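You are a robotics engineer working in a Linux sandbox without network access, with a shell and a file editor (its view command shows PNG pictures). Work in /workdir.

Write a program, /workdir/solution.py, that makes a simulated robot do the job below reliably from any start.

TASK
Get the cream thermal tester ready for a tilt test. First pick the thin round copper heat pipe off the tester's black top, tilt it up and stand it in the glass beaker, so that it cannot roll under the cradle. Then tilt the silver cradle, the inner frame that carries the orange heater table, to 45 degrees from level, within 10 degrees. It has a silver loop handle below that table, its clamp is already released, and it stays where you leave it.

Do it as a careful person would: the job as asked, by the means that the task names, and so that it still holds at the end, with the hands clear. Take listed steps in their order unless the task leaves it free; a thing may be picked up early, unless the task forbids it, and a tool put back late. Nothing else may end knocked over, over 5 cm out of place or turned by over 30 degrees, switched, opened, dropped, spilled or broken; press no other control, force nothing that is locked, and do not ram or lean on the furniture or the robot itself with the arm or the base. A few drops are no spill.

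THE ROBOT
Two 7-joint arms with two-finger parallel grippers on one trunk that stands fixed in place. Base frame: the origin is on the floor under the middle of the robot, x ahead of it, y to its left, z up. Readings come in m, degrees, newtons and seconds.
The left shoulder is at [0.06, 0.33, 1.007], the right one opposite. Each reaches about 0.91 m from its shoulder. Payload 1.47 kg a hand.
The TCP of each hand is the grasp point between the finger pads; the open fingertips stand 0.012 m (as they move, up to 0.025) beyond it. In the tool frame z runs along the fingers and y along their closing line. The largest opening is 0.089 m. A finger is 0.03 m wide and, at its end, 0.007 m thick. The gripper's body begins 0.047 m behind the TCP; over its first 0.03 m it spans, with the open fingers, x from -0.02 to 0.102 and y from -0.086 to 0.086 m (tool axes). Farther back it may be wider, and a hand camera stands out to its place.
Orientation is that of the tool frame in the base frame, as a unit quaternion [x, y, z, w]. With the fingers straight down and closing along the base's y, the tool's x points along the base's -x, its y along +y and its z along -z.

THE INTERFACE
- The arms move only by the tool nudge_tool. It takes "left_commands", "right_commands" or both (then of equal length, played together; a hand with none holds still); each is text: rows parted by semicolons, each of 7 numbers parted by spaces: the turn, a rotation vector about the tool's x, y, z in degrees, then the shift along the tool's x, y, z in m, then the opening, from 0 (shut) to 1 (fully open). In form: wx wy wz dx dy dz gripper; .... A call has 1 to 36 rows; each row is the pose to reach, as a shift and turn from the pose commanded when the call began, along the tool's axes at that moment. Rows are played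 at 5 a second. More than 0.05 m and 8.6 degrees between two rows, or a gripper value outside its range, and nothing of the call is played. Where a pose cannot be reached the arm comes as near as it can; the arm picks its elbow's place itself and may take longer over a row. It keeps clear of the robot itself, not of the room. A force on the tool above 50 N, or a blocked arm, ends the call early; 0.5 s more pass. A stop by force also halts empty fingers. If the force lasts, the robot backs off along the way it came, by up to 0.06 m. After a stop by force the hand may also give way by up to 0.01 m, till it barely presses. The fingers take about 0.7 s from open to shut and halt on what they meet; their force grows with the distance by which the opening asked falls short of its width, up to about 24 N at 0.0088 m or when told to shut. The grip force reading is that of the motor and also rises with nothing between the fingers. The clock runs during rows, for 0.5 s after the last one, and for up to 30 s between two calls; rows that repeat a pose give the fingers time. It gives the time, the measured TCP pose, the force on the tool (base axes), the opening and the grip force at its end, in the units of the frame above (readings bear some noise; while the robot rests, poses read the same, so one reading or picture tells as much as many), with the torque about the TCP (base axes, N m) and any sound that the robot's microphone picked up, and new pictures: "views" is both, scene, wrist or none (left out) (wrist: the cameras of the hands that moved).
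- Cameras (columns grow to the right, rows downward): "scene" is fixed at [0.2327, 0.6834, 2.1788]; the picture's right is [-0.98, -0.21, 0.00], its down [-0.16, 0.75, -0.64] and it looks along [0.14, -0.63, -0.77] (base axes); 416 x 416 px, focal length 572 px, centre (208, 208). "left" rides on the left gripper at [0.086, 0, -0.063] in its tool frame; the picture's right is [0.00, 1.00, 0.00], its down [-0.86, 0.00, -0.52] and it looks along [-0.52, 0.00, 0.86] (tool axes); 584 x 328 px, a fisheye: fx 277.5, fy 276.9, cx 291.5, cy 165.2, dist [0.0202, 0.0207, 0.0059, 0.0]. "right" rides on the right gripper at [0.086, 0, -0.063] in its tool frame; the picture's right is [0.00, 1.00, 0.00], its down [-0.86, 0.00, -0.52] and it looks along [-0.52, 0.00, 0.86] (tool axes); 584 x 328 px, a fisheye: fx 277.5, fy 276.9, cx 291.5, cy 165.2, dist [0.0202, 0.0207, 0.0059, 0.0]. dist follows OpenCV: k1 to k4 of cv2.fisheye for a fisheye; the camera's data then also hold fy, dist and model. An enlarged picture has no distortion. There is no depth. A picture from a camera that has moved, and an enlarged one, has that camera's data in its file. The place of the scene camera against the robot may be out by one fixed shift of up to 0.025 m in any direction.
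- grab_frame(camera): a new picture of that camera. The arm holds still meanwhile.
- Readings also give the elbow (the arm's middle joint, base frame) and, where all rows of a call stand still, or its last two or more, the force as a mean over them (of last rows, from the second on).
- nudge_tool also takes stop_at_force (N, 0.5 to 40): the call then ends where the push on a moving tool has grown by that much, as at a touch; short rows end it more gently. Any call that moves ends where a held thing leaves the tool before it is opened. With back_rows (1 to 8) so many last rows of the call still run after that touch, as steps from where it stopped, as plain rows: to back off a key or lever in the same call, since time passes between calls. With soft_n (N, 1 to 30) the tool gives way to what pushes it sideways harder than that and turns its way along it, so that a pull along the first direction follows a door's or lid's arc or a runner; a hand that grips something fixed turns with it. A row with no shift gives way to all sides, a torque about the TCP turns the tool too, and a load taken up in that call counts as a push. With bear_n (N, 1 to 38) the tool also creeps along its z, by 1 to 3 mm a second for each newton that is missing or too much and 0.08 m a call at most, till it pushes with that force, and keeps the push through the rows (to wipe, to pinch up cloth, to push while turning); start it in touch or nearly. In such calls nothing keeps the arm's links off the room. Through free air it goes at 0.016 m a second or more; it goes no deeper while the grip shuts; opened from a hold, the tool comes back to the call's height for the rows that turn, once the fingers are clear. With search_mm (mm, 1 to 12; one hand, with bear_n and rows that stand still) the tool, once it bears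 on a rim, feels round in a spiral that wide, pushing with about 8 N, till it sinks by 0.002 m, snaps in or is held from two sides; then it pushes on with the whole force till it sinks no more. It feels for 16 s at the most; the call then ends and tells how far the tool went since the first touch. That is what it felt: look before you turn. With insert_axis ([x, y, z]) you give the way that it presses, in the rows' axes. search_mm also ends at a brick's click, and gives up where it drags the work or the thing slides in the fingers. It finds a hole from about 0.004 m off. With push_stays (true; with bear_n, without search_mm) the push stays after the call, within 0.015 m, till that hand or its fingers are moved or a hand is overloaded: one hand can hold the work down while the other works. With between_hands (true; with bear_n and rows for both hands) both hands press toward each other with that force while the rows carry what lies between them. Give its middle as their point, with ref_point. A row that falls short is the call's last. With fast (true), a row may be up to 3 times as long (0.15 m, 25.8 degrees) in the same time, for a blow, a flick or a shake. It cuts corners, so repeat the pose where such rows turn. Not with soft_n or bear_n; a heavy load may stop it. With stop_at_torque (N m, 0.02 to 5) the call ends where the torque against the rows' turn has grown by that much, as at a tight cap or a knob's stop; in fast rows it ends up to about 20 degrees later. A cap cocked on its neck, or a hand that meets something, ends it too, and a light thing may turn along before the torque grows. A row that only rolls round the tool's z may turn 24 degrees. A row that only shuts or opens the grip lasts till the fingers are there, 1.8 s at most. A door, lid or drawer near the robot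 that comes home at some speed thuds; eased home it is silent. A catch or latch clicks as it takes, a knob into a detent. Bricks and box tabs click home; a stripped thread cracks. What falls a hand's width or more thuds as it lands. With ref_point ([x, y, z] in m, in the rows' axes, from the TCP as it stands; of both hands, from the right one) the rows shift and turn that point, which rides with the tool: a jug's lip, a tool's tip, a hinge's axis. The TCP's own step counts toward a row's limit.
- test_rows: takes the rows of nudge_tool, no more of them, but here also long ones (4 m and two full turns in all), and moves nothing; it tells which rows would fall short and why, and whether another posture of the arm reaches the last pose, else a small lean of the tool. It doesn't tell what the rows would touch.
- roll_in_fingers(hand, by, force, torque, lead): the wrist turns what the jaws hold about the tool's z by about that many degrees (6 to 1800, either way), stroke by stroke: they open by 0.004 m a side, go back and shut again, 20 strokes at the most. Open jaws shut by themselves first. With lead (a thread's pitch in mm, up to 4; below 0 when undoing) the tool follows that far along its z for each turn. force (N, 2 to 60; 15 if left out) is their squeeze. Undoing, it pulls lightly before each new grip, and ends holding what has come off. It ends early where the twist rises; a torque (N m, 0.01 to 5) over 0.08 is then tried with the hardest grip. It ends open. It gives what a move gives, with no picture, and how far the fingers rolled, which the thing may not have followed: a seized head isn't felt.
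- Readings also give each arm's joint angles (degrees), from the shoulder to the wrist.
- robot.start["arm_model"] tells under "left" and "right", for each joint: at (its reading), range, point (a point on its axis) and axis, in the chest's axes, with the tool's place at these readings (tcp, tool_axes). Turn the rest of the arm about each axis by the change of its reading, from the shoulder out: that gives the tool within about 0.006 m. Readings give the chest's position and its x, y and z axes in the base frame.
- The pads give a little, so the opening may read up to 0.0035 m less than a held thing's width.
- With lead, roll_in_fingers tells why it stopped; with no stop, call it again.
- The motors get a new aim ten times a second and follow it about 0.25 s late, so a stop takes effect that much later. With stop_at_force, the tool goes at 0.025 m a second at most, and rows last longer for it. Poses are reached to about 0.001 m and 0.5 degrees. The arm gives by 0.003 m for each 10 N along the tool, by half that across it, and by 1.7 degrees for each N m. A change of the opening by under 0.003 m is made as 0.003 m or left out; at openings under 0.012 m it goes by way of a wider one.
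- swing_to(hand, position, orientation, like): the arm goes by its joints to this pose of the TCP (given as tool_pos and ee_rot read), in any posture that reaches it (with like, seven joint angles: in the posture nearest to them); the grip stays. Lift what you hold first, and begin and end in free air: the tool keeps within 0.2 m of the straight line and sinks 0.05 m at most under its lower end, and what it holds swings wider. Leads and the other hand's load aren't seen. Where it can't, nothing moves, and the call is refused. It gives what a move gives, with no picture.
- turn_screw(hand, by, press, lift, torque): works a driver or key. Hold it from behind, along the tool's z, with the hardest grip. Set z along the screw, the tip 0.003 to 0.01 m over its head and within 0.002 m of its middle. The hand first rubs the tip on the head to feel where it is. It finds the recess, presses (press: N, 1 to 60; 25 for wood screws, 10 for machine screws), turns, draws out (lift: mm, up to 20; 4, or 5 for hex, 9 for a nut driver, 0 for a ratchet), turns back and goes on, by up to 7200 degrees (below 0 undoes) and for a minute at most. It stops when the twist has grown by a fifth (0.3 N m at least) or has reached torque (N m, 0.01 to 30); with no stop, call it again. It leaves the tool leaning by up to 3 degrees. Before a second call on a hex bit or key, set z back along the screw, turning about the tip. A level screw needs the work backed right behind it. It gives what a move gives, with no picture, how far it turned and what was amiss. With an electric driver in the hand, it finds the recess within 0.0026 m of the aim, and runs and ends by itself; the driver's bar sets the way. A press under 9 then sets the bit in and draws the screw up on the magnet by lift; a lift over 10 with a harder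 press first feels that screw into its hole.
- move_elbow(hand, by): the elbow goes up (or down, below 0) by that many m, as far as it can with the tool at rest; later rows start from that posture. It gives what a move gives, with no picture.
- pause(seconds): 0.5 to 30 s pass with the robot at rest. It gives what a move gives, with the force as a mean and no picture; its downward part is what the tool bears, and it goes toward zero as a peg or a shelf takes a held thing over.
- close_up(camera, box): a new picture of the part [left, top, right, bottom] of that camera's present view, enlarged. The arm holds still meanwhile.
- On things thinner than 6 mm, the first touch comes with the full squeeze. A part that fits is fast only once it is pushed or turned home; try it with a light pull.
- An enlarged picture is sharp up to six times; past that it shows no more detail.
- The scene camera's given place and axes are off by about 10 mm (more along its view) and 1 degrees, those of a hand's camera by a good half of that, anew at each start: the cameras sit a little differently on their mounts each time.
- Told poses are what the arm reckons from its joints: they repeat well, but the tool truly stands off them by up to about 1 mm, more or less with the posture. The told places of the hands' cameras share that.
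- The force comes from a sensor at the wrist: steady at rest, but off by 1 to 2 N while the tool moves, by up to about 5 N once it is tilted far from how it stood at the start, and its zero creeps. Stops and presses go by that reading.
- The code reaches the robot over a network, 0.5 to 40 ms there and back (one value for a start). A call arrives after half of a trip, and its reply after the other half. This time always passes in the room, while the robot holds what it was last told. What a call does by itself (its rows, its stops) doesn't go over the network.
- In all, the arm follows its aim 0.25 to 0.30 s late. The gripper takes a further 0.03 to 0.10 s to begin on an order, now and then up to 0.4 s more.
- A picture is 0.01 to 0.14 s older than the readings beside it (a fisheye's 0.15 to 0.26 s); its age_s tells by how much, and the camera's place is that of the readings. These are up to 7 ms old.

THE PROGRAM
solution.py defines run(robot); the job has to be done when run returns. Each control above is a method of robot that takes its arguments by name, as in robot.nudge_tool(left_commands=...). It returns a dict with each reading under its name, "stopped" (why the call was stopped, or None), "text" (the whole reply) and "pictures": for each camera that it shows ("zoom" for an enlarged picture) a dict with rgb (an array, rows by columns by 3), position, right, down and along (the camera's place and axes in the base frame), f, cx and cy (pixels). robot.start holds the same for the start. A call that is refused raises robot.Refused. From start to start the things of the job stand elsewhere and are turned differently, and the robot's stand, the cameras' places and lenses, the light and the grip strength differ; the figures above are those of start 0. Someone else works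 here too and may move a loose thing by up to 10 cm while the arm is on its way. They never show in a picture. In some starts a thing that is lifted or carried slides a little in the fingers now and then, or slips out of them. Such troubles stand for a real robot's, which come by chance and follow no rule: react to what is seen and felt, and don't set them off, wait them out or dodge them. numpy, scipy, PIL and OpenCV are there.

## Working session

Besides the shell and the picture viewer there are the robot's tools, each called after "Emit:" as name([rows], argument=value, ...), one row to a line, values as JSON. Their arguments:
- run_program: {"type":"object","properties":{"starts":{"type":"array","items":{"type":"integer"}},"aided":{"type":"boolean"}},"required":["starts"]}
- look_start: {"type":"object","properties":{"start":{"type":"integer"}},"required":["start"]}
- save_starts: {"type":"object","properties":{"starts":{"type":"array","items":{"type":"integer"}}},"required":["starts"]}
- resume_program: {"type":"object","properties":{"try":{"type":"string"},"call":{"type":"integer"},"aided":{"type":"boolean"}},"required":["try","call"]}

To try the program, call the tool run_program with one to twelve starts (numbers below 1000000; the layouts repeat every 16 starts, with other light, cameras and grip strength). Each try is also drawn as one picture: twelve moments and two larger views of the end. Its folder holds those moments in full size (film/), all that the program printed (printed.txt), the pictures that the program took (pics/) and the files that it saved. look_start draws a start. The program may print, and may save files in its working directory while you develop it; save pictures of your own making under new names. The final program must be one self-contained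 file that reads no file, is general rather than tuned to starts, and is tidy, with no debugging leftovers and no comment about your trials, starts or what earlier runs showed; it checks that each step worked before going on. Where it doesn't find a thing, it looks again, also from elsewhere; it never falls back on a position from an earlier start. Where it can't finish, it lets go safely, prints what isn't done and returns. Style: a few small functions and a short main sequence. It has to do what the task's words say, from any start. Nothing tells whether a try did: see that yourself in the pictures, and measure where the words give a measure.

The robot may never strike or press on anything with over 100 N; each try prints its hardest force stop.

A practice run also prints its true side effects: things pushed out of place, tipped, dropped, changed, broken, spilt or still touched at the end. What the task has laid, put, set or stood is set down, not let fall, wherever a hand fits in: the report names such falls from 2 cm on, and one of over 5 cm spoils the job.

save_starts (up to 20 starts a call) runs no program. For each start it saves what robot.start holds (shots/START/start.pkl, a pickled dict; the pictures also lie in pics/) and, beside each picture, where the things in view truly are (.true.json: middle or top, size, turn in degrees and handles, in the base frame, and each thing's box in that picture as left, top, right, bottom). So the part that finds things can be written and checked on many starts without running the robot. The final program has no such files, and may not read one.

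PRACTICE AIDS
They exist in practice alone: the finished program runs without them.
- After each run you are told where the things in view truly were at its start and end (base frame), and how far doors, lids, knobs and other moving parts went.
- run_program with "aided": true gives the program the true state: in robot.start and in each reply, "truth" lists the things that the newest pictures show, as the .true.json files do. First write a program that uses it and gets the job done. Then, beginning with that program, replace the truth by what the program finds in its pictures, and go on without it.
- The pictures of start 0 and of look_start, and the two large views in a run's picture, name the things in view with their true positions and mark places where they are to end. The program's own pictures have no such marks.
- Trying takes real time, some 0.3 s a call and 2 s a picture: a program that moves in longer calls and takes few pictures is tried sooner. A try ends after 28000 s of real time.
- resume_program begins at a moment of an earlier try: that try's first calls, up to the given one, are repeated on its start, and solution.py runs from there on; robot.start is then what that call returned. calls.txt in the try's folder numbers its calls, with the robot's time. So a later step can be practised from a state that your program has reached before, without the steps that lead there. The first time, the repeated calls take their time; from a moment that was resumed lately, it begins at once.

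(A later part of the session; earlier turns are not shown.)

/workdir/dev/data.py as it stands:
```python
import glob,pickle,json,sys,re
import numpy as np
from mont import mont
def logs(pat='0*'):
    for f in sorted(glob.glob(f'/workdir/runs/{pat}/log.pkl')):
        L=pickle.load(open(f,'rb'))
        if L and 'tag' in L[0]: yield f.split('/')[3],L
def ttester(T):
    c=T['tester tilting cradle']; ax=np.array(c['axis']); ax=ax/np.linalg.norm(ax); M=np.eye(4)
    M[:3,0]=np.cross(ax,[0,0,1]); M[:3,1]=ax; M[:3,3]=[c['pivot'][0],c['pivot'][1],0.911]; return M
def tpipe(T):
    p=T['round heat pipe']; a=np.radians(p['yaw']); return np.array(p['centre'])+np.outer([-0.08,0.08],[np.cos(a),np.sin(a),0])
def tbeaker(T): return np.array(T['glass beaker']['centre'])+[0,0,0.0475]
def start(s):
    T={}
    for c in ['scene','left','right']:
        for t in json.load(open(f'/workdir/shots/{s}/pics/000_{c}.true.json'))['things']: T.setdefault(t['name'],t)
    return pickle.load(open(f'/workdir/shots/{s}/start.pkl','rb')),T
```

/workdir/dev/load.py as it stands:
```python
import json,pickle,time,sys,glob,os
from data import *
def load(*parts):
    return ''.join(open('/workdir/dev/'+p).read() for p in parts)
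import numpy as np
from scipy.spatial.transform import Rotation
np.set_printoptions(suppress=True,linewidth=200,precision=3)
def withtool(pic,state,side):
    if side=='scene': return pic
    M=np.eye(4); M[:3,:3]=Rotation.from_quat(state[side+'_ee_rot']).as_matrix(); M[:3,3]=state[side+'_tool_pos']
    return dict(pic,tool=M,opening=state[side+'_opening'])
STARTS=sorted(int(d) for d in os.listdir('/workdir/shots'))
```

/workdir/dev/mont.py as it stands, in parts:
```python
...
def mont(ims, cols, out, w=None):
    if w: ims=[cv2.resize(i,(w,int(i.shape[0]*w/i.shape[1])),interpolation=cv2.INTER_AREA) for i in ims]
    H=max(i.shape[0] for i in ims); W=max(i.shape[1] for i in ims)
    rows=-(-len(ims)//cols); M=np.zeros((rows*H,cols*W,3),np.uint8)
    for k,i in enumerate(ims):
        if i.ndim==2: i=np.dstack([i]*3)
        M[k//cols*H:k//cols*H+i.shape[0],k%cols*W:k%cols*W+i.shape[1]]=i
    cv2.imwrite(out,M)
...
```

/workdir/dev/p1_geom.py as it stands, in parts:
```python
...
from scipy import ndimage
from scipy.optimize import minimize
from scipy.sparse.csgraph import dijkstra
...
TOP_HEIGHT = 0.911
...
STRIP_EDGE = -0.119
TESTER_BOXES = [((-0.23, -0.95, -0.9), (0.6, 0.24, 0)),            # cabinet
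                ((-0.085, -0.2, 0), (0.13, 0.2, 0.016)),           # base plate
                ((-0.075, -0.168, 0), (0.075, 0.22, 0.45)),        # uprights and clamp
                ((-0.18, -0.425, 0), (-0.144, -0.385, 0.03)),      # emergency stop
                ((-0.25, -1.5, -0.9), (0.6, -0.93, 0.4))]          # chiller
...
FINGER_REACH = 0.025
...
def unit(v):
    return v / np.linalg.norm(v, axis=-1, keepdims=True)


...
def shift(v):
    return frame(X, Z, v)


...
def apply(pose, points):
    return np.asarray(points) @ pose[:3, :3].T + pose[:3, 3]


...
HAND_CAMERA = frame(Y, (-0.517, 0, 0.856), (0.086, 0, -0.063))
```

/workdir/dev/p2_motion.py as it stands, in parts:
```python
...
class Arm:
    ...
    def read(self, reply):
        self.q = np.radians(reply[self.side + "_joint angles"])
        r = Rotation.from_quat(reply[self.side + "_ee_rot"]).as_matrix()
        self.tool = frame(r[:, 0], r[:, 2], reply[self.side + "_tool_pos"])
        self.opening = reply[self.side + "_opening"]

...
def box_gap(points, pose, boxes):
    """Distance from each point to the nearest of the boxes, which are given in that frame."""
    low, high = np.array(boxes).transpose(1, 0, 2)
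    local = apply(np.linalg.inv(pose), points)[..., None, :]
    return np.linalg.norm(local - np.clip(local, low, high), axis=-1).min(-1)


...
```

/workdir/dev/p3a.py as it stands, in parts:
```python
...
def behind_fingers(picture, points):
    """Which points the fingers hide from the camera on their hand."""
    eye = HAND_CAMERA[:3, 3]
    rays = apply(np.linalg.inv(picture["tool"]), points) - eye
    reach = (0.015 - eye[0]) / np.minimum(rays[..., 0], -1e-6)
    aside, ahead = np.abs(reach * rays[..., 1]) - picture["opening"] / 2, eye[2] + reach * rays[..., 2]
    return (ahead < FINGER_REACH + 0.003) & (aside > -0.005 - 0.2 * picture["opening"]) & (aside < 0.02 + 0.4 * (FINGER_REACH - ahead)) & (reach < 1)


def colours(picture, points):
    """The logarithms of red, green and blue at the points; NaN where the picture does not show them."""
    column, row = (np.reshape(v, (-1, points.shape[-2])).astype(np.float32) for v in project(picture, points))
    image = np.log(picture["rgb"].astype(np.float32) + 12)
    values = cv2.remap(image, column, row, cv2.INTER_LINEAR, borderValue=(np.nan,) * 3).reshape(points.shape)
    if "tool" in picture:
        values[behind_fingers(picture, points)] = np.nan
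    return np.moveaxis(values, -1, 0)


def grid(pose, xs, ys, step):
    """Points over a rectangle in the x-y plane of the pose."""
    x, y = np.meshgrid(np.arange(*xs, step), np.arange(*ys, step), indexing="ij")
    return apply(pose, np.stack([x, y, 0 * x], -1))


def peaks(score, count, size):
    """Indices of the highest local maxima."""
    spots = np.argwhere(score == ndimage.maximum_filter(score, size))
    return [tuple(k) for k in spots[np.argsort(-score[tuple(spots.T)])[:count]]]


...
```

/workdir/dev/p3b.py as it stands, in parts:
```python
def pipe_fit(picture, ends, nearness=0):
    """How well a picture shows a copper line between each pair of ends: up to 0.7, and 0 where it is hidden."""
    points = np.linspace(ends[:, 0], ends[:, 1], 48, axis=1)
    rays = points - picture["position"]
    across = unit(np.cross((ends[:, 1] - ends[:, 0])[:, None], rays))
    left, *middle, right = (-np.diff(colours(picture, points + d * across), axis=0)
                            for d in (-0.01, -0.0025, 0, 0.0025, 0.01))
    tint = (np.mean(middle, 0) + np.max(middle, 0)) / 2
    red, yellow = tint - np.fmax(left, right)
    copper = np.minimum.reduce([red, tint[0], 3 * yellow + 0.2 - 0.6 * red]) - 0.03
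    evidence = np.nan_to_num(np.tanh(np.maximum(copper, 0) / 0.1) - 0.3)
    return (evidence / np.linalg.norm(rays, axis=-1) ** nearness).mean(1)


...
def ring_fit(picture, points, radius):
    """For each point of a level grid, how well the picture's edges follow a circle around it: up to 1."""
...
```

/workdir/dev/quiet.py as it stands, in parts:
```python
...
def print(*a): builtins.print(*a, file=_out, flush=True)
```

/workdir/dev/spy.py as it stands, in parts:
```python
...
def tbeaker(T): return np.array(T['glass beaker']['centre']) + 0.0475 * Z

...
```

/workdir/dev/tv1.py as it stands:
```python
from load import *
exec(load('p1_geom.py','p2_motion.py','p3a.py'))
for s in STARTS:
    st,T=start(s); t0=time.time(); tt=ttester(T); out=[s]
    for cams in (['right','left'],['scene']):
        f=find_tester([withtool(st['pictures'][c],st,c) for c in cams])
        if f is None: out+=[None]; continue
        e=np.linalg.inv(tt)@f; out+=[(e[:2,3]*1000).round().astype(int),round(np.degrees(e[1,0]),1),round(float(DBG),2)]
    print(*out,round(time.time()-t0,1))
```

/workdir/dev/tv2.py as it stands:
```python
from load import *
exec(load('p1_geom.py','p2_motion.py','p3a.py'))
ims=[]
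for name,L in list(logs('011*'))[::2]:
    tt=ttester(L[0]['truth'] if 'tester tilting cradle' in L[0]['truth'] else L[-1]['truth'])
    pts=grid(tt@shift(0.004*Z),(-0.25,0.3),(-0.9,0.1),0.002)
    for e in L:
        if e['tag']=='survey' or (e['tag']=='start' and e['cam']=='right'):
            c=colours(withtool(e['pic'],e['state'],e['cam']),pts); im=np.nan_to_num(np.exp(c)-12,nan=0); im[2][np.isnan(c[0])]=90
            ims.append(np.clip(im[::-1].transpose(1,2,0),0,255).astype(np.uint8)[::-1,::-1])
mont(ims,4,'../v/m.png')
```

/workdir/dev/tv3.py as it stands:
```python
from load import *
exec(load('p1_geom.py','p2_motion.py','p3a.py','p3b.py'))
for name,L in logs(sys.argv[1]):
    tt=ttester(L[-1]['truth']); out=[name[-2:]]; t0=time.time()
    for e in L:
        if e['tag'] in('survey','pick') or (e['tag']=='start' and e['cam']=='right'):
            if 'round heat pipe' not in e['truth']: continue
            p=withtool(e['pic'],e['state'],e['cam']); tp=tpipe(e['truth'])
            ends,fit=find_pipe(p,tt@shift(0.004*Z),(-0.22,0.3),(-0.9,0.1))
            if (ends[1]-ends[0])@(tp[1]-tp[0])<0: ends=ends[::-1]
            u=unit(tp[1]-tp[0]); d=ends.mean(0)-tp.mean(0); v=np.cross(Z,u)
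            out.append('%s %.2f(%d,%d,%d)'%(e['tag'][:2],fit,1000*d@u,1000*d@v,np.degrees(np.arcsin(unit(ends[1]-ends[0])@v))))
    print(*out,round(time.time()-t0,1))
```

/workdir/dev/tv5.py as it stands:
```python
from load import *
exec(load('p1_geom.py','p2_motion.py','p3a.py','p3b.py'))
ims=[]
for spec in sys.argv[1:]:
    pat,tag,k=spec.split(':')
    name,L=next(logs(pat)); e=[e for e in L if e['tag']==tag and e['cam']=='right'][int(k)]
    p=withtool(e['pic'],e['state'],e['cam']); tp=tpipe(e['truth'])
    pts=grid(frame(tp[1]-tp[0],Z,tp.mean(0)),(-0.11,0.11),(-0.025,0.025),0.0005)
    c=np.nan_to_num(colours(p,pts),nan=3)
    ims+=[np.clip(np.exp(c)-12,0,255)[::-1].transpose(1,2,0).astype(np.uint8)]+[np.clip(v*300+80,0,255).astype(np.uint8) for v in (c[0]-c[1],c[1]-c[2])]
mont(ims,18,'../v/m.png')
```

View /workdir/v/m2.png

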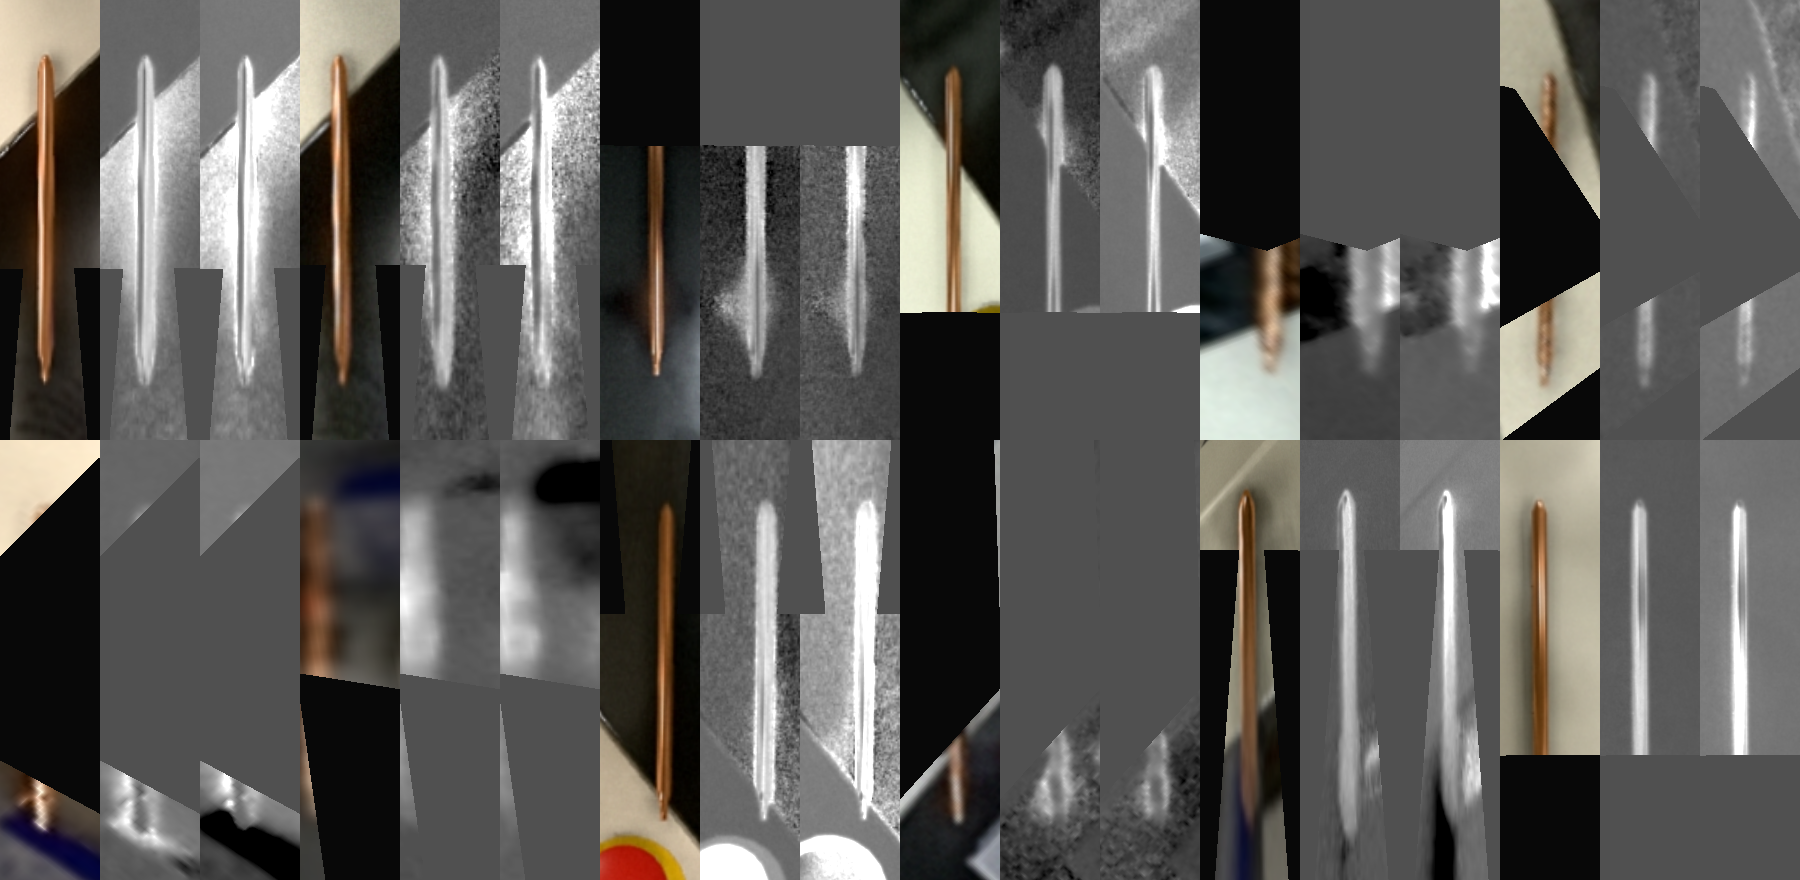

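View /workdir/v/m.png

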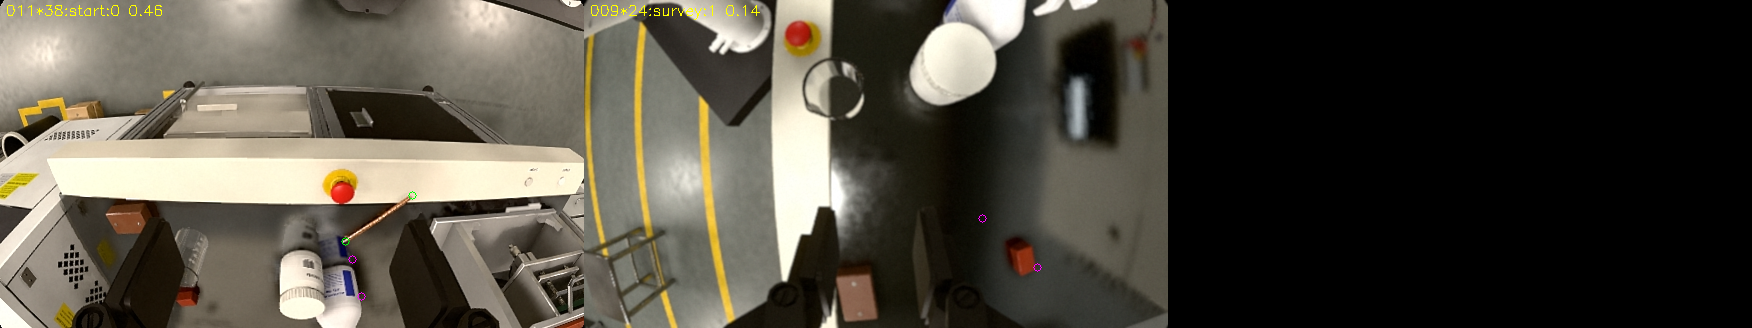

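```bash
cd /workdir/dev; python - <<'E'
s=open('p3a.py').read()
a=s.index("    eye = HAND_CAMERA"); b=s.index("def colours")
s=s[:a]+'''    eye, half = HAND_CAMERA[:3, 3], picture["opening"] / 2
    x, y, z = np.moveaxis(apply(np.linalg.inv(picture["tool"]), points) - eye, -1, 0)
    tips = FINGER_REACH + 0.003 - 150 * half ** 3 - eye[2]
    near, far = ((eye[0] + side) / np.maximum(-x, 1e-6) for side in (-0.015, 0.015))
    far = np.minimum(far, tips / np.maximum(z, 1e-6))
    return (near < np.minimum(far, 1)) & (far * abs(y) > half - 0.004) & (near * abs(y) < half + 0.016 + 0.5 * (tips - near * z))


'''+s[b:]
s=s.replace("+ 12)","+ 40)")
open('p3a.py','w').write(s)
s=open('p3b.py').read()
s=s.replace("3 * yellow + 0.2 - 0.6 * red]) - 0.03","3 * yellow + 0.1 - red]) - 0.025").replace("/ 0.1) - 0.3)","/ 0.07) - 0.3)")
open('p3b.py','w').write(s)
E
sed -i 's/exp(c)-12/exp(c)-40/' tv2.py tv5.py
python tv3.py '011*'; python tv3.py '009*'; python tv1.py | cut -c1-22 | paste - - - -
```

```text
32 st 0.60(8,2,1) su 0.65(7,11,0) su 0.64(-17,0,0) su 0.58(-14,-1,0) pi 0.68(0,8,0) pi 0.26(179,-33,48) pi 0.66(0,6,-1) pi 0.61(0,4,-1) 4.0
33 st 0.38(-2,-19,0) su 0.68(3,12,-1) su 0.40(-51,4,-1) su 0.21(-7,-3,-5) pi 0.66(9,0,0) pi 0.60(15,1,0) pi 0.65(8,0,0) pi 0.61(11,1,-1) pi 0.68(10,-1,0) pi 0.59(15,1,0) 5.1
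34 st 0.66(6,-4,0) su 0.43(8,8,4) su 0.41(8,0,3) su 0.50(5,-6,0) pi 0.45(350,414,83) pi 0.45(-10,2,0) 3.0
35 st 0.62(5,1,-1) su 0.63(2,12,0) su 0.63(-2,5,0) su 0.49(0,0,-1) pi 0.61(-1,1,0) pi 0.57(-36,3,0) pi 0.53(2,1,0) pi 0.48(10,0,0) 4.2
36 st 0.48(5,-7,2) su 0.63(17,-11,-2) su 0.66(7,2,-3) su 0.12(3,12,-9) pi 0.66(-5,-5,0) pi 0.53(-4,-5,-1) pi 0.67(0,-3,0) pi 0.55(-3,-4,-2) pi 0.66(0,-2,0) pi 0.60(-4,-5,0) 5.3
37 st 0.68(7,-6,0) su 0.60(5,-6,0) su 0.50(2,4,0) su 0.66(0,8,2) pi 0.69(1,-5,0) pi 0.62(1,-5,0) pi 0.70(2,-6,0) pi 0.62(0,-4,0) 4.6
38 st 0.43(1,-4,-2) su 0.56(1,4,0) su 0.50(0,4,0) su 0.52(-6,3,1) pi 0.58(-1,-2,0) pi 0.62(-1,-1,0) 3.5
39 st 0.65(-11,2,0) su 0.68(10,-2,0) su 0.69(8,-1,1) su 0.42(9,-3,1) pi 0.67(-4,-5,0) pi 0.65(-3,-4,0) 3.2
40 st 0.68(-10,3,0) su 0.68(2,-10,-1) su 0.69(0,6,0) su 0.70(-7,7,0) pi 0.70(-9,8,0) pi 0.69(-13,7,0) pi 0.70(-12,8,0) pi 0.67(-12,8,0) pi 0.69(-14,7,0) pi 0.65(-11,8,0) 6.0
41 st 0.63(-1,9,-2) su 0.64(7,6,0) su 0.64(8,1,0) su 0.41(0,0,-2) pi 0.67(-3,-2,-1) pi 0.62(-1,-2,0) 3.3
42 st 0.42(-9,14,-1) su 0.50(-7,15,0) su 0.58(-6,8,0) su 0.51(-10,7,0) pi 0.67(-4,3,0) pi 0.66(-7,4,0) 3.1
43 st 0.62(0,5,-1) su 0.63(-11,6,0) su 0.64(-9,1,0) su 0.43(-5,-3,4) pi 0.55(0,-4,0) pi 0.38(-24,16,1) 3.3
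17 su 0.49(-4,-6,1) su 0.69(0,-1,0) pi 0.69(-3,0,0) pi 0.59(-9,-4,0) pi 0.69(2,4,0) pi 0.68(8,3,-1) 3.6
18 su 0.17(6,-1,0) su 0.17(295,458,-4) pi 0.63(-4,0,1) pi 0.64(-11,-2,0) pi 0.64(-4,-1,0) pi 0.35(-27,-10,0) 3.5
19 su 0.57(-1,-5,0) su 0.59(-5,-6,0) pi 0.70(3,3,0) pi 0.33(-5,-21,-2) pi 0.69(5,4,0) pi 0.64(6,1,0) 3.6
20 su 0.64(2,1,0) su 0.01(152,457,-22) pi 0.69(-3,1,1) pi 0.55(-2,-2,0) 2.3
21 su 0.52(6,4,2) su 0.49(4,1,0) pi 0.66(0,-2,0) pi 0.64(0,-1,0) 2.1
22 su 0.50(-7,-2,2) su 0.57(-5,-6,0) pi 0.61(0,-6,0) pi 0.63(0,-5,0) pi 0.66(1,-8,-1) pi 0.62(0,-3,0) pi 0.67(-2,-5,0) pi 0.60(-10,-4,0) 4.0
23 su 0.66(0,4,0) su 0.52(13,6,2) pi 0.70(0,-1,0) pi 0.25(11,3,-5) pi 0.69(-1,-1,0) pi 0.64(-1,0,0) 3.5
24 su 0.51(3,0,-2) su 0.02(-142,-505,-1) pi 0.69(-3,0,0) pi 0.68(-5,0,0) pi 0.68(-1,1,0) pi 0.68(-6,0,0) pi 0.69(0,1,0) pi 0.68(-6,0,0) 4.6Traceback (most recent call last):
  File "/workdir/dev/tv1.py", line 8, in <module>
    e=np.linalg.inv(tt)@f; out+=[(e[:2,3]*1000).round().astype(int),round(np.degrees(e[1,0]),1),round(float(DBG),2)]
                                                                                                            ^^^
NameError: name 'DBG' is not defined
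```

```bash
cd /workdir/dev; sed -i 's/np.minimum.reduce(\[red, tint\[0\], 3 \* yellow + 0.1 - red\])/np.minimum.reduce([red, tint[0], 2 * red - yellow + 0.05, 3 * yellow - red + 0.1])/' p3b.py; sed -i 's/,round(float(DBG),2)//' tv1.py
sed -i 's/^from scipy.optimize import minimize/from scipy.signal import fftconvolve/' p1_geom.py
python tv3.py '011*3[2-8]' | cut -c1-150;  python tv1.py | cut -c1-18 | paste - - - - - -
cat > tv6.py <<'E'
from load import *
exec(load('p1_geom.py','p2_motion.py','p3a.py','p3b.py'))
EPS=float(sys.argv[2]); WID=float(sys.argv[3]); ims=[]
for name,L in logs(sys.argv[1]):
    tt=ttester(L[-1]['truth']); out=[name[-2:]]; t0=time.time(); tb=tbeaker([e for e in L if e['tag']=='beaker'][0]['truth'])
    rim=grid(tt@shift(0.095*Z),(-0.27,0.35),(-0.95,0.1),0.0015); flo=rim-0.091*Z
    near=np.linalg.norm(rim[...,:2]-tb[:2],axis=-1)<0.02
    def rep(tag,s):
        k=np.unravel_index(np.where(near,s,-9).argmax(),s.shape); far=np.linalg.norm(rim[...,:2]-tb[:2],axis=-1)>0.04; j=np.unravel_index(np.where(far,s,-9).argmax(),s.shape)
        out.append('%s %.2f(%d,%d)/%.2f'%(tag,s[k],*(1000*(rim[k]-tb))[:2],s[j])+(str((apply(np.linalg.inv(tt),rim[j])[:2]*100).round().astype(int)) if tag=='sum' else ''))
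    S=[]
    for e in L:
        if e['tag'] in('survey','beaker'):
            p=withtool(e['pic'],e['state'],e['cam']); a=ring_fit(p,rim,0.0335); b=ring_fit(p,flo,0.031)
            s=(2*a+ndimage.maximum_filter(b,5))/3
            if e['tag']=='survey': S.append(ndimage.maximum_filter(s,9))
            else: rep(e['tag'][:2],s)
    rep('sum',ndimage.gaussian_filter(np.mean(S,0),2))
    print(*out,round(time.time()-t0,1))
E
python tv6.py '011*' 0.02 0.0025;python tv6.py '009*' 0.02 0.0025
```

```text
32 st 0.60(8,2,1) su 0.65(7,11,0) su 0.64(-17,0,0) su 0.57(-14,-1,0) pi 0.68(0,8,0) pi 0.00(189,-11,-79) pi 0.66(0,6,-1) pi 0.61(0,4,-1) 4.6
33 st 0.38(-2,-19,0) su 0.68(3,12,-1) su 0.40(-51,4,-1) su 0.20(-11,-3,-6) pi 0.66(9,0,0) pi 0.60(15,1,0) pi 0.65(8,0,0) pi 0.61(11,1,-1) pi 0.68(10,-
34 st 0.66(6,-4,0) su 0.42(8,8,3) su 0.41(8,0,3) su 0.50(5,-6,0) pi 0.48(-4,2,0) pi 0.45(-10,2,0) 3.1
35 st 0.62(5,1,-1) su 0.63(2,12,0) su 0.63(-2,5,0) su 0.49(0,0,-1) pi 0.61(-1,1,0) pi 0.57(-36,3,0) pi 0.53(2,1,0) pi 0.48(10,0,0) 4.6
36 st 0.48(5,-7,2) su 0.63(17,-11,-2) su 0.66(7,2,-3) su 0.12(0,13,-9) pi 0.66(-5,-5,0) pi 0.53(-4,-5,-1) pi 0.67(0,-3,0) pi 0.55(-3,-4,-2) pi 0.66(0,
37 st 0.68(7,-6,0) su 0.58(4,-6,0) su 0.50(2,4,0) su 0.66(0,8,2) pi 0.69(1,-5,0) pi 0.62(1,-5,0) pi 0.70(2,-6,0) pi 0.62(0,-4,0) 4.5
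38 st 0.43(1,-4,-2) su 0.56(1,4,0) su 0.50(0,4,0) su 0.52(-6,3,1) pi 0.56(-1,-4,0) pi 0.62(-1,-1,0) 3.4
0 [3 2] 0.1 [-27 -	1 [-2  5] 0.4 [ -1	2 [3 3] -0.3 None 	3 [ 6 -1] -0.4 [ 2	4 [-3  5] 0.3 [-20	5 [-1 -2] 0.1 [-3 
6 [5 4] -0.4 [-5 -	7 [6 6] 0.1 [15  3	8 [ 1 -1] 0.0 [-6 	9 [-2 -5] 0.3 None	10 [-3  5] 0.7 [  	11 [-15   3] 0.7 N
12 [2 0] -0.1 None	13 [ 1 -4] -0.3 [-	14 [-1 -4] -0.1 [ 	15 [-1 -5] 0.4 [-2	100 [-12   3] 0.7 	101 [-9 -7] 0.5 [-
102 [-11   3] 0.0 	103 [-3 -4] 0.5 [ 	104 [10 -9] -0.9 [	105 [ 7 -4] 0.0 No	106 [7 6] 0.9 [  8	107 [2 2] 0.0 None
108 [ 4 -7] 0.3 [-	109 [-4 -2] 0.4 [ 	110 [ 0 -2] 0.0 No	111 [ 2 -3] 0.1 [-	112 [-9  3] 0.1 [ 	113 [-2 -5] 0.1 [ 
114 [-3 -3] -0.6 [	115 [-7 -9] -0.2 [	120 [ 4 -4] 0.2 [1	130 [ 1 11] -0.6 [	136 [ 4 14] 1.1 [ 	146 [ 9 -2] -1.3 [
32 be 0.64(6,3)/0.43 be 0.56(4,2)/0.20 sum 0.41(3,5)/0.29[-15 -41] 0.8
33 be 0.75(1,-6)/0.46 be 0.74(2,-6)/0.24 sum 0.33(10,0)/0.33[  9 -38] 0.6
34 be 0.70(2,-2)/0.31 be 0.60(4,-1)/0.21 sum 0.48(-8,-1)/0.25[  4 -47] 0.6
35 be 0.70(3,0)/0.45 be 0.64(2,0)/0.23 sum 0.44(0,10)/0.30[  8 -38] 0.9
36 be 0.72(3,0)/0.41 be 0.62(3,0)/0.13 sum 0.47(0,1)/0.30[  8 -38] 0.7
37 be 0.65(0,6)/0.38 be 0.62(-3,3)/0.19 sum 0.32(0,0)/0.28[  8 -38] 0.7
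38 be 0.60(1,-6)/0.38 be 0.48(1,-6)/0.16 sum 0.39(1,0)/0.29[  9 -37] 0.7
39 be 0.69(4,2)/0.50 be 0.64(1,2)/0.25 sum 0.40(4,5)/0.29[  9 -37] 0.7
40 be 0.64(10,6)/0.37 be 0.58(12,5)/0.25 sum 0.41(2,0)/0.25[  9 -38] 0.6
41 be 0.79(-2,-6)/0.35 be 0.65(-1,-5)/0.13 sum 0.46(-5,-14)/0.32[  8 -39] 0.7
42 be 0.71(1,-8)/0.39 be 0.67(1,-8)/0.24 sum 0.50(7,-9)/0.31[  4 -47] 0.8
43 be 0.73(0,-1)/0.41 be 0.67(0,-1)/0.16 sum 0.29(0,-6)/0.32[  8 -38] 0.7
17 be 0.71(-1,0)/0.45 be 0.66(0,0)/0.24 sum 0.27(-3,0)/0.19[  2 -48] 0.6
18 be 0.84(4,2)/0.32 be 0.74(2,1)/0.20 sum 0.37(-6,2)/0.28[  3 -48] 0.5
19 be 0.76(0,4)/0.33 be 0.70(0,4)/0.20 sum 0.27(0,4)/0.19[  2 -48] 0.4
20 be 0.74(2,-4)/0.42 be 0.67(-2,-6)/0.17 sum 0.31(3,-3)/0.29[-16 -41] 0.5
21 be 0.68(-2,1)/0.33 be 0.64(-2,1)/0.23 sum 0.33(5,-1)/0.29[-15 -40] 0.6
22 be 0.86(-3,4)/0.29 be 0.73(-3,4)/0.25 sum 0.23(-1,0)/0.19[  2 -48] 0.7
23 be 0.72(-4,0)/0.44 be 0.65(-4,0)/0.33 sum 0.52(-2,-2)/0.25[-16 -40] 0.5
24 be 0.69(4,-3)/0.38 be 0.64(5,-2)/0.22 sum 0.45(5,-2)/0.29[  3 -48] 0.6
```

```bash
cd /workdir/dev; cat > p3c.py <<'E'
def find_clutter(pictures, tester):
    """Columns (x, y, radius, top) that cover what stands on the black top: where no picture sees through to it."""
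    step, heights = 0.005, np.arange(0.008, TALLEST, 0.012)
    ground = grid(tester, (STRIP_EDGE + 0.01, 0.3), (-0.9, -0.15), step)
    strip = grid(tester, (STRIP_EDGE - 0.06, STRIP_EDGE - 0.02), (-0.9, 0.2), 0.02)
    solid, seen = True, 0
    for picture in pictures:
        dark, light = (np.nanmedian(colours(picture, points), (1, 2)) for points in (ground, strip))
        values = colours(picture, ground[:, :, None] + np.outer(heights, Z)) - dark[:, None, None, None]
        solid &= ~((values.max(0) < 0.5 * np.mean(light - dark)) & (np.ptp(values, axis=0) < 0.25))
        seen += np.isfinite(values[0, ..., 0])
    tops = heights[0] + 0.012 * np.cumprod(solid, 2).sum(2)
    room = step * ndimage.distance_transform_edt(solid[..., 0] & (seen > 1) & (box_gap(ground, tester, TESTER_BOXES[1:]) > 0.03))
    global DBG; DBG = tops * (room > 0)
    columns = []
    while room.max() > 0.012:
        k = np.unravel_index(room.argmax(), room.shape)
        apart = np.linalg.norm(ground - ground[k], axis=-1)
        columns.append((*ground[k][:2], room[k] + 0.005, TOP_HEIGHT + np.median(tops[apart < 0.012]) + 0.005))
        room[apart + room < room[k] + 0.014] = 0
    return np.reshape(columns, (-1, 4))
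E
sed -i 's/^STRIP_EDGE = .*/&\nTALLEST = 0.25/' p1_geom.py
cat > tv7.py <<'E'
from load import *
exec(load('p1_geom.py','p2_motion.py','p3a.py','p3b.py','p3c.py'))
ims=[]
for name,L in logs(sys.argv[1]):
    tt=ttester(L[-1]['truth']); t0=time.time()
    P=[withtool(e['pic'],e['state'],e['cam']) for e in L if e['tag']=='survey' or (e['tag']=='start' and e['cam']=='right')]
    C=find_clutter(P,tt); im=cv2.resize(cv2.applyColorMap((DBG*950).astype(np.uint8),cv2.COLORMAP_VIRIDIS),None,fx=4,fy=4,interpolation=0)
    def px(p): return (int((p[1]+0.9)/0.005*4+2),int((p[0]-STRIP_EDGE-0.01)/0.005*4+2))
    for c in C:
        p=apply(np.linalg.inv(tt),[*c[:2],0]); cv2.circle(im,px(p),int(c[2]*800),(255,255,255),1); cv2.putText(im,'%d'%(100*(c[3]-0.911)),px(p),0,0.4,(0,0,255))
    for p,r in(((0.043,-0.465),0.043),((0.093,-0.395),0.035)): cv2.circle(im,px(p),int(r*800),(255,0,255),1)
    cv2.putText(im,name[-2:]+' n=%d %.1fs'%(len(C),time.time()-t0),(5,15),0,0.5,(0,255,255)); ims.append(im)
mont(ims,3,'../v/m.png')
E
python tv7.py '011*'
```

```text
(no output)
```

View /workdir/v/m.png

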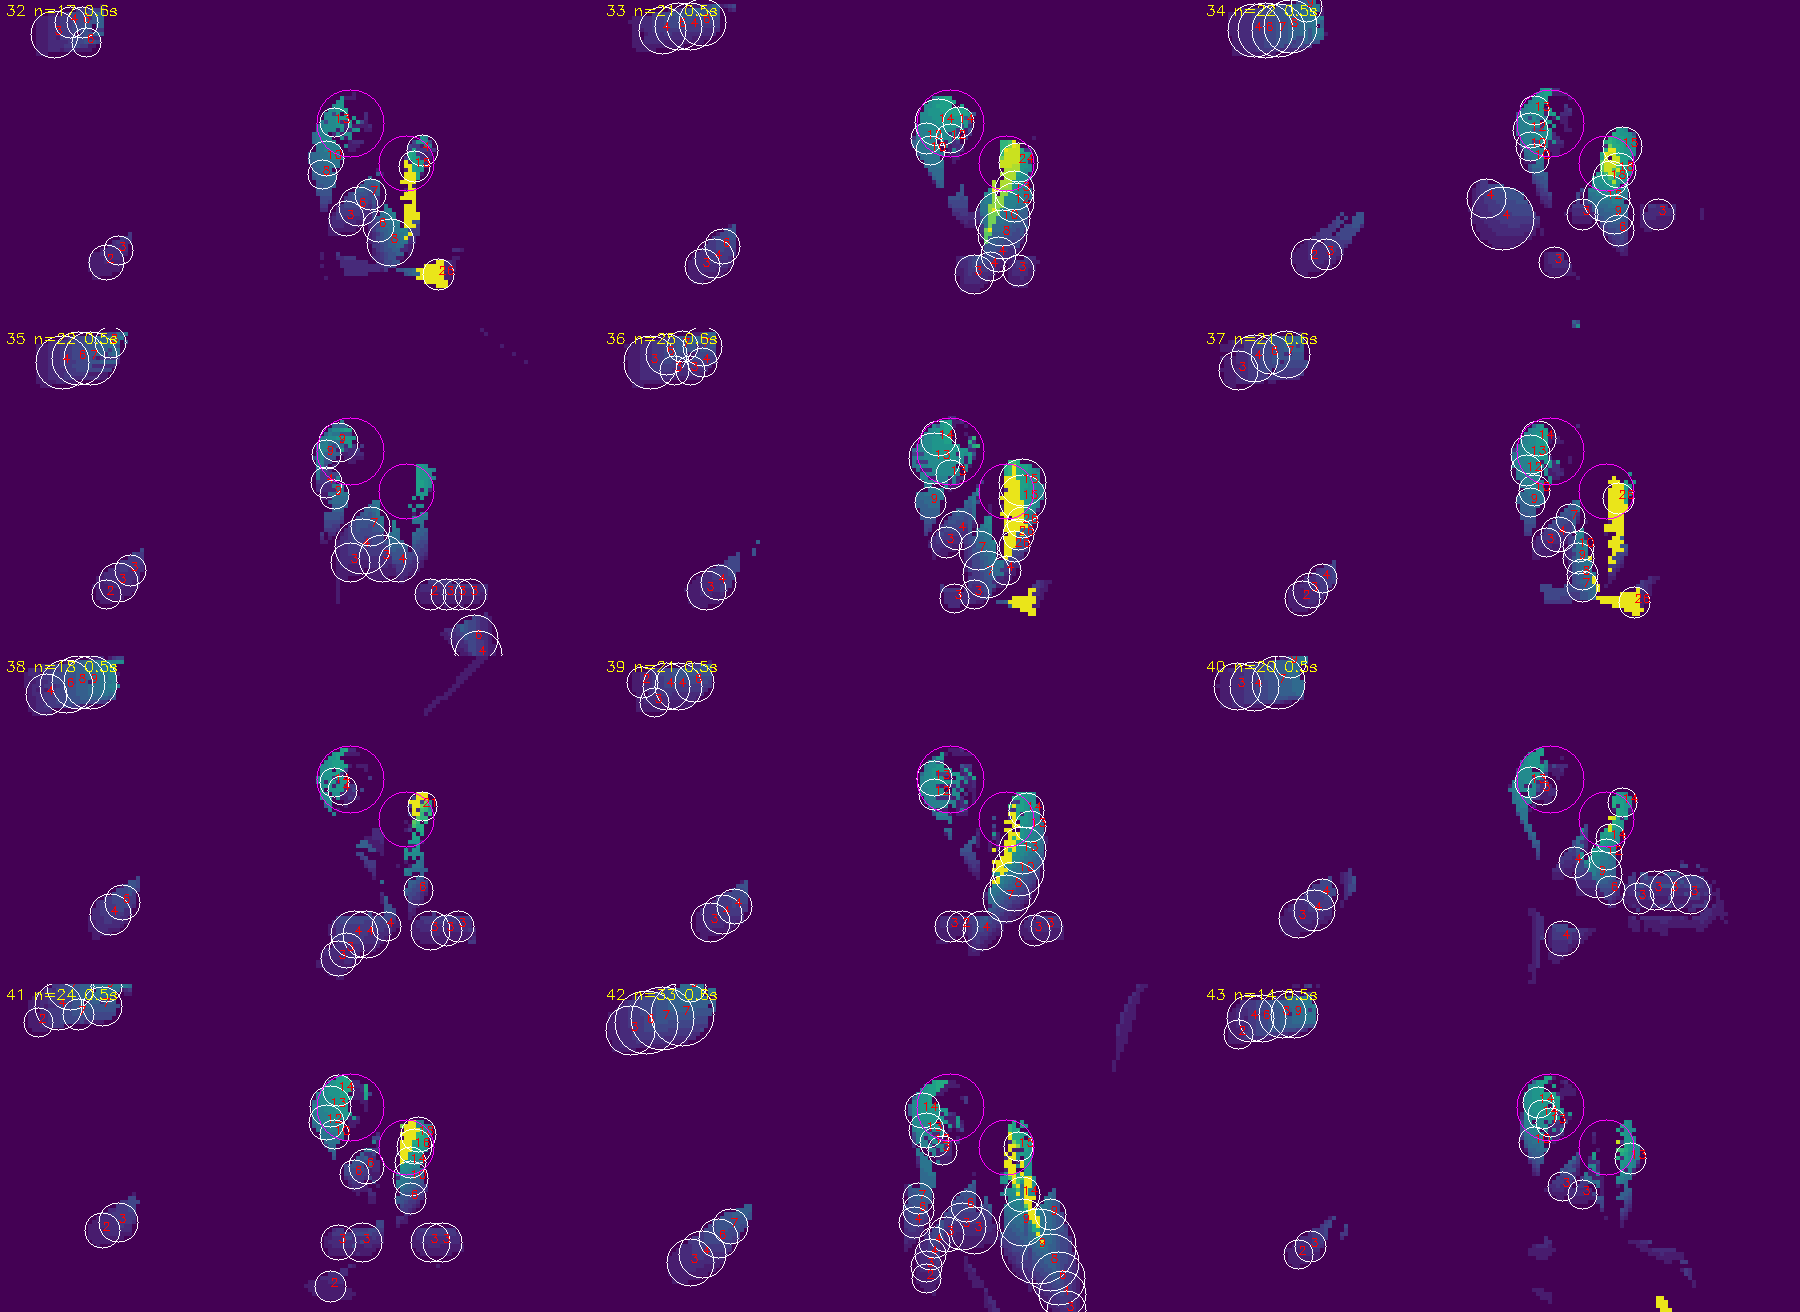

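```bash
cd /workdir/dev; cat > p3c.py <<'E'
def find_clutter(pictures, tester):
    """Columns (x, y, radius, top) around the pale, tall things that stand on the black top."""
    ground = grid(tester, (STRIP_EDGE, 0.3), (-0.9, -0.2), 0.005)
    strip = grid(tester, (STRIP_EDGE - 0.06, STRIP_EDGE - 0.02), (-0.9, 0.2), 0.02)
    heights, votes = np.arange(0.01, TALLEST, 0.01), []
    for picture in pictures:
        dark, light = (np.nanmedian(colours(picture, points).max(0)) for points in (ground, strip))
        pale = (colours(picture, ground[:, :, None] + np.outer(heights, Z)).max(0) - dark) / (light - dark)
        votes.append(np.nan_to_num(np.clip(5 * pale - 2, -1, 1)))
    votes = np.sum(votes, 0) / np.maximum(np.count_nonzero(votes, 0), 2)
    body = ndimage.gaussian_filter(votes[..., heights < 0.11].mean(2), 3, mode="constant")
    global DBG; DBG = body.copy()
    columns = []
    while body.max() > 0.45:
        k = np.unravel_index(body.argmax(), body.shape)
        apart = np.linalg.norm(ground - ground[k], axis=-1)
        air = heights[(votes[apart < 0.012].mean(0) < -0.3) & (heights > 0.1)]
        columns.append((*ground[k][:2], 0.047, TOP_HEIGHT + air.min(initial=TALLEST), body[k]))
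        body[apart < 0.075] = 0
    return np.reshape(columns, (-1, 5))
E
sed -i 's/(DBG\*950)/(np.clip(DBG,0,1)*255)/; s/STRIP_EDGE-0.01/STRIP_EDGE/; s/.%d.%(100\*(c\[3\]-0.911))/"%d %.2f"%(100*(c[3]-0.911),c[4])/' tv7.py; python tv7.py '011*'
```

```text
(no output)
```

View /workdir/v/m.png

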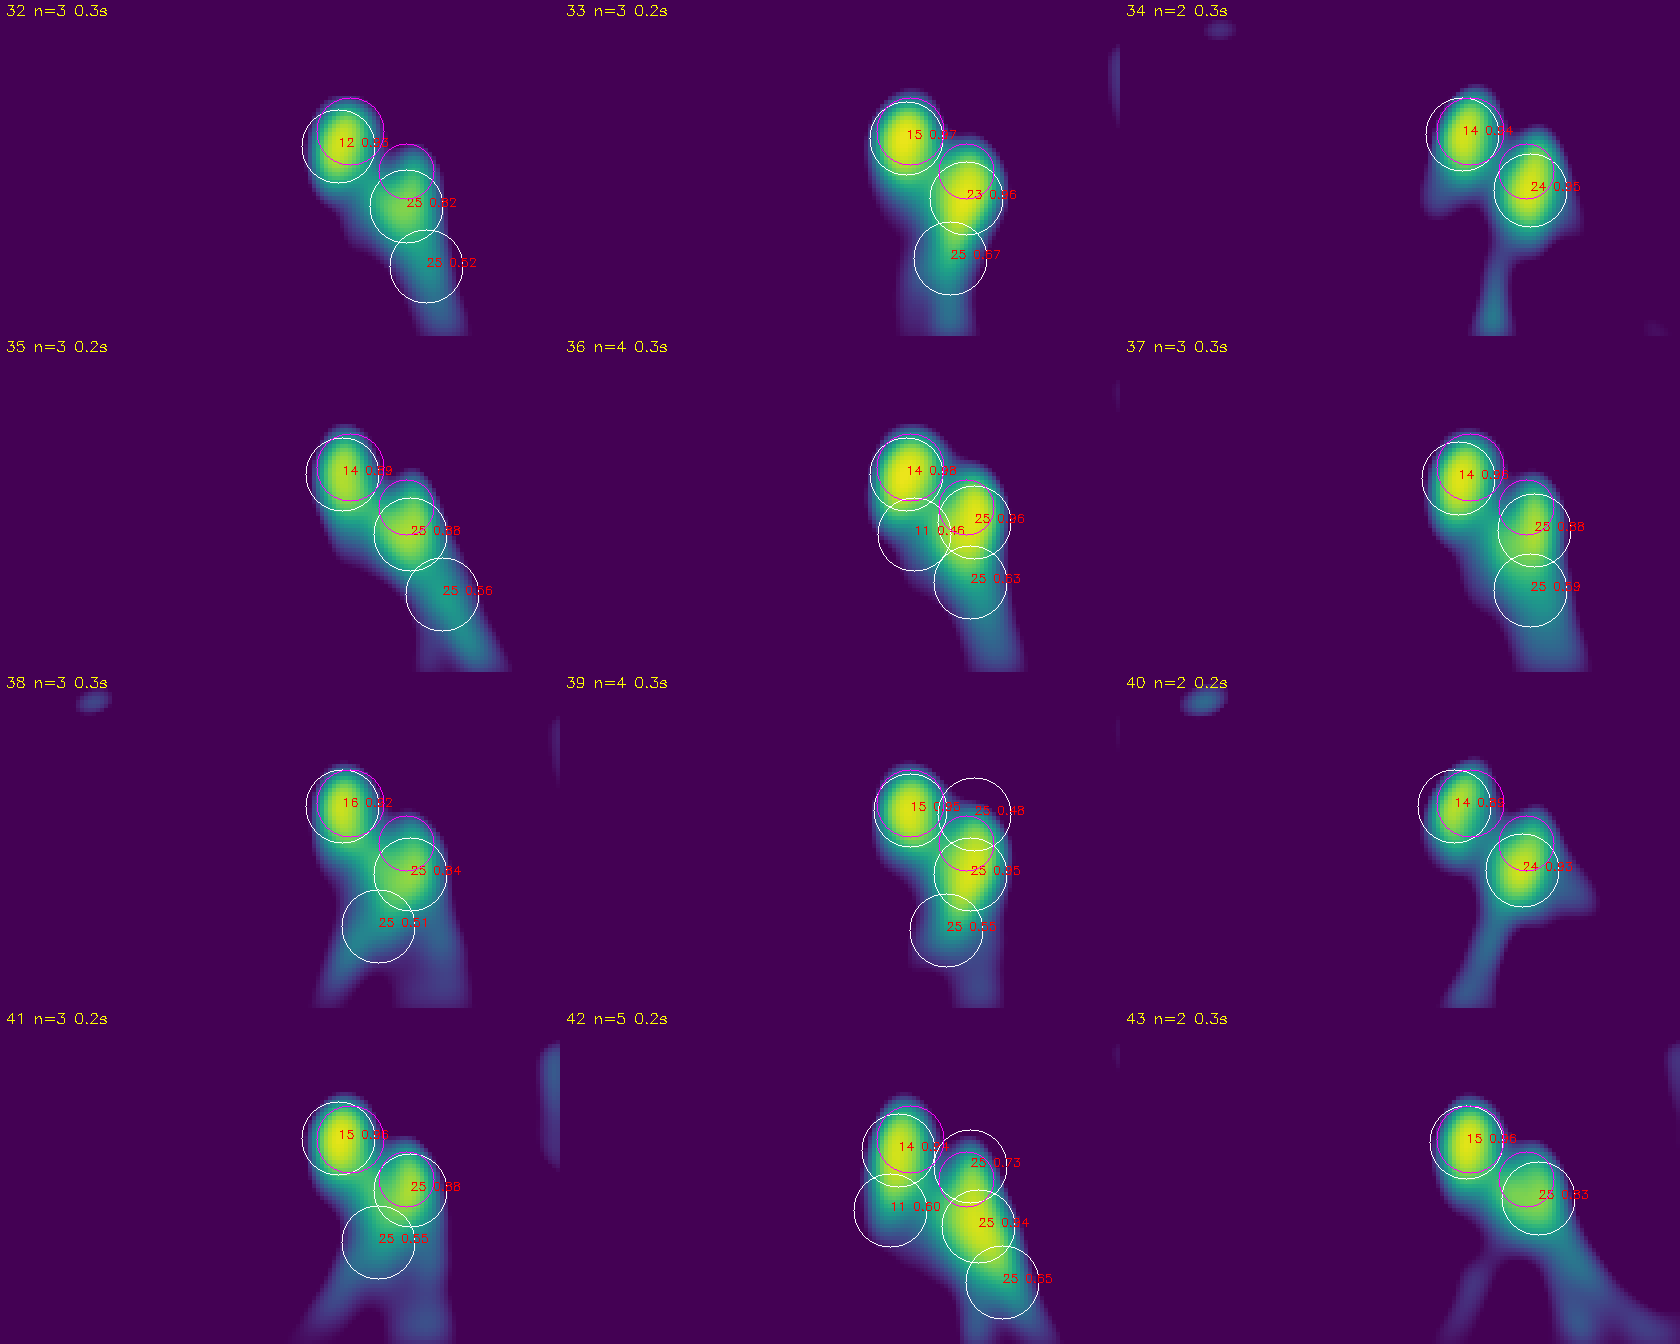

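```bash
cd /workdir/dev; cat > p3c.py <<'E'
def find_clutter(pictures, tester):
    """Columns (x, y, radius, top) around the pale, tall things that stand on the black top."""
    ground = grid(tester, (STRIP_EDGE, 0.3), (-0.9, -0.2), 0.005)
    strip = grid(tester, (STRIP_EDGE - 0.06, STRIP_EDGE - 0.02), (-0.9, 0.2), 0.02)
    heights, votes = np.arange(0, TALLEST, 0.01), []
    for picture in pictures:
        dark, light = (np.nanmedian(colours(picture, points).max(0)) for points in (ground, strip))
        points = ground[:, :, None] + np.outer(heights, Z)
        points[:, :, 0] += 0.058 * unit((picture["position"] - ground) * (X + Y))
        votes.append(np.nan_to_num(np.clip(5 * (colours(picture, points).max(0) - dark) / (light - dark) - 2, -1, 1)))
    votes = np.sum(votes, 0) / np.maximum(np.count_nonzero(votes, 0), 2)
    standing = ndimage.gaussian_filter(0.7 * votes[..., 1:11].mean(2) - 0.3 * votes[..., 0], 2.5, mode="constant")
    global DBG; DBG = standing.copy()
    columns = []
    for k in peaks(standing, 4, 15):
        if standing[k] > 0.55:
            axis = votes[np.linalg.norm(ground - ground[k], axis=-1) < 0.012].mean(0)
            columns.append((*ground[k][:2], 0.047, TOP_HEIGHT + heights[11:][axis[11:] < -0.3].min(initial=TALLEST), standing[k]))
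    return np.reshape(columns, (-1, 5))
E
python tv7.py '011*'
```

```text
(no output)
```

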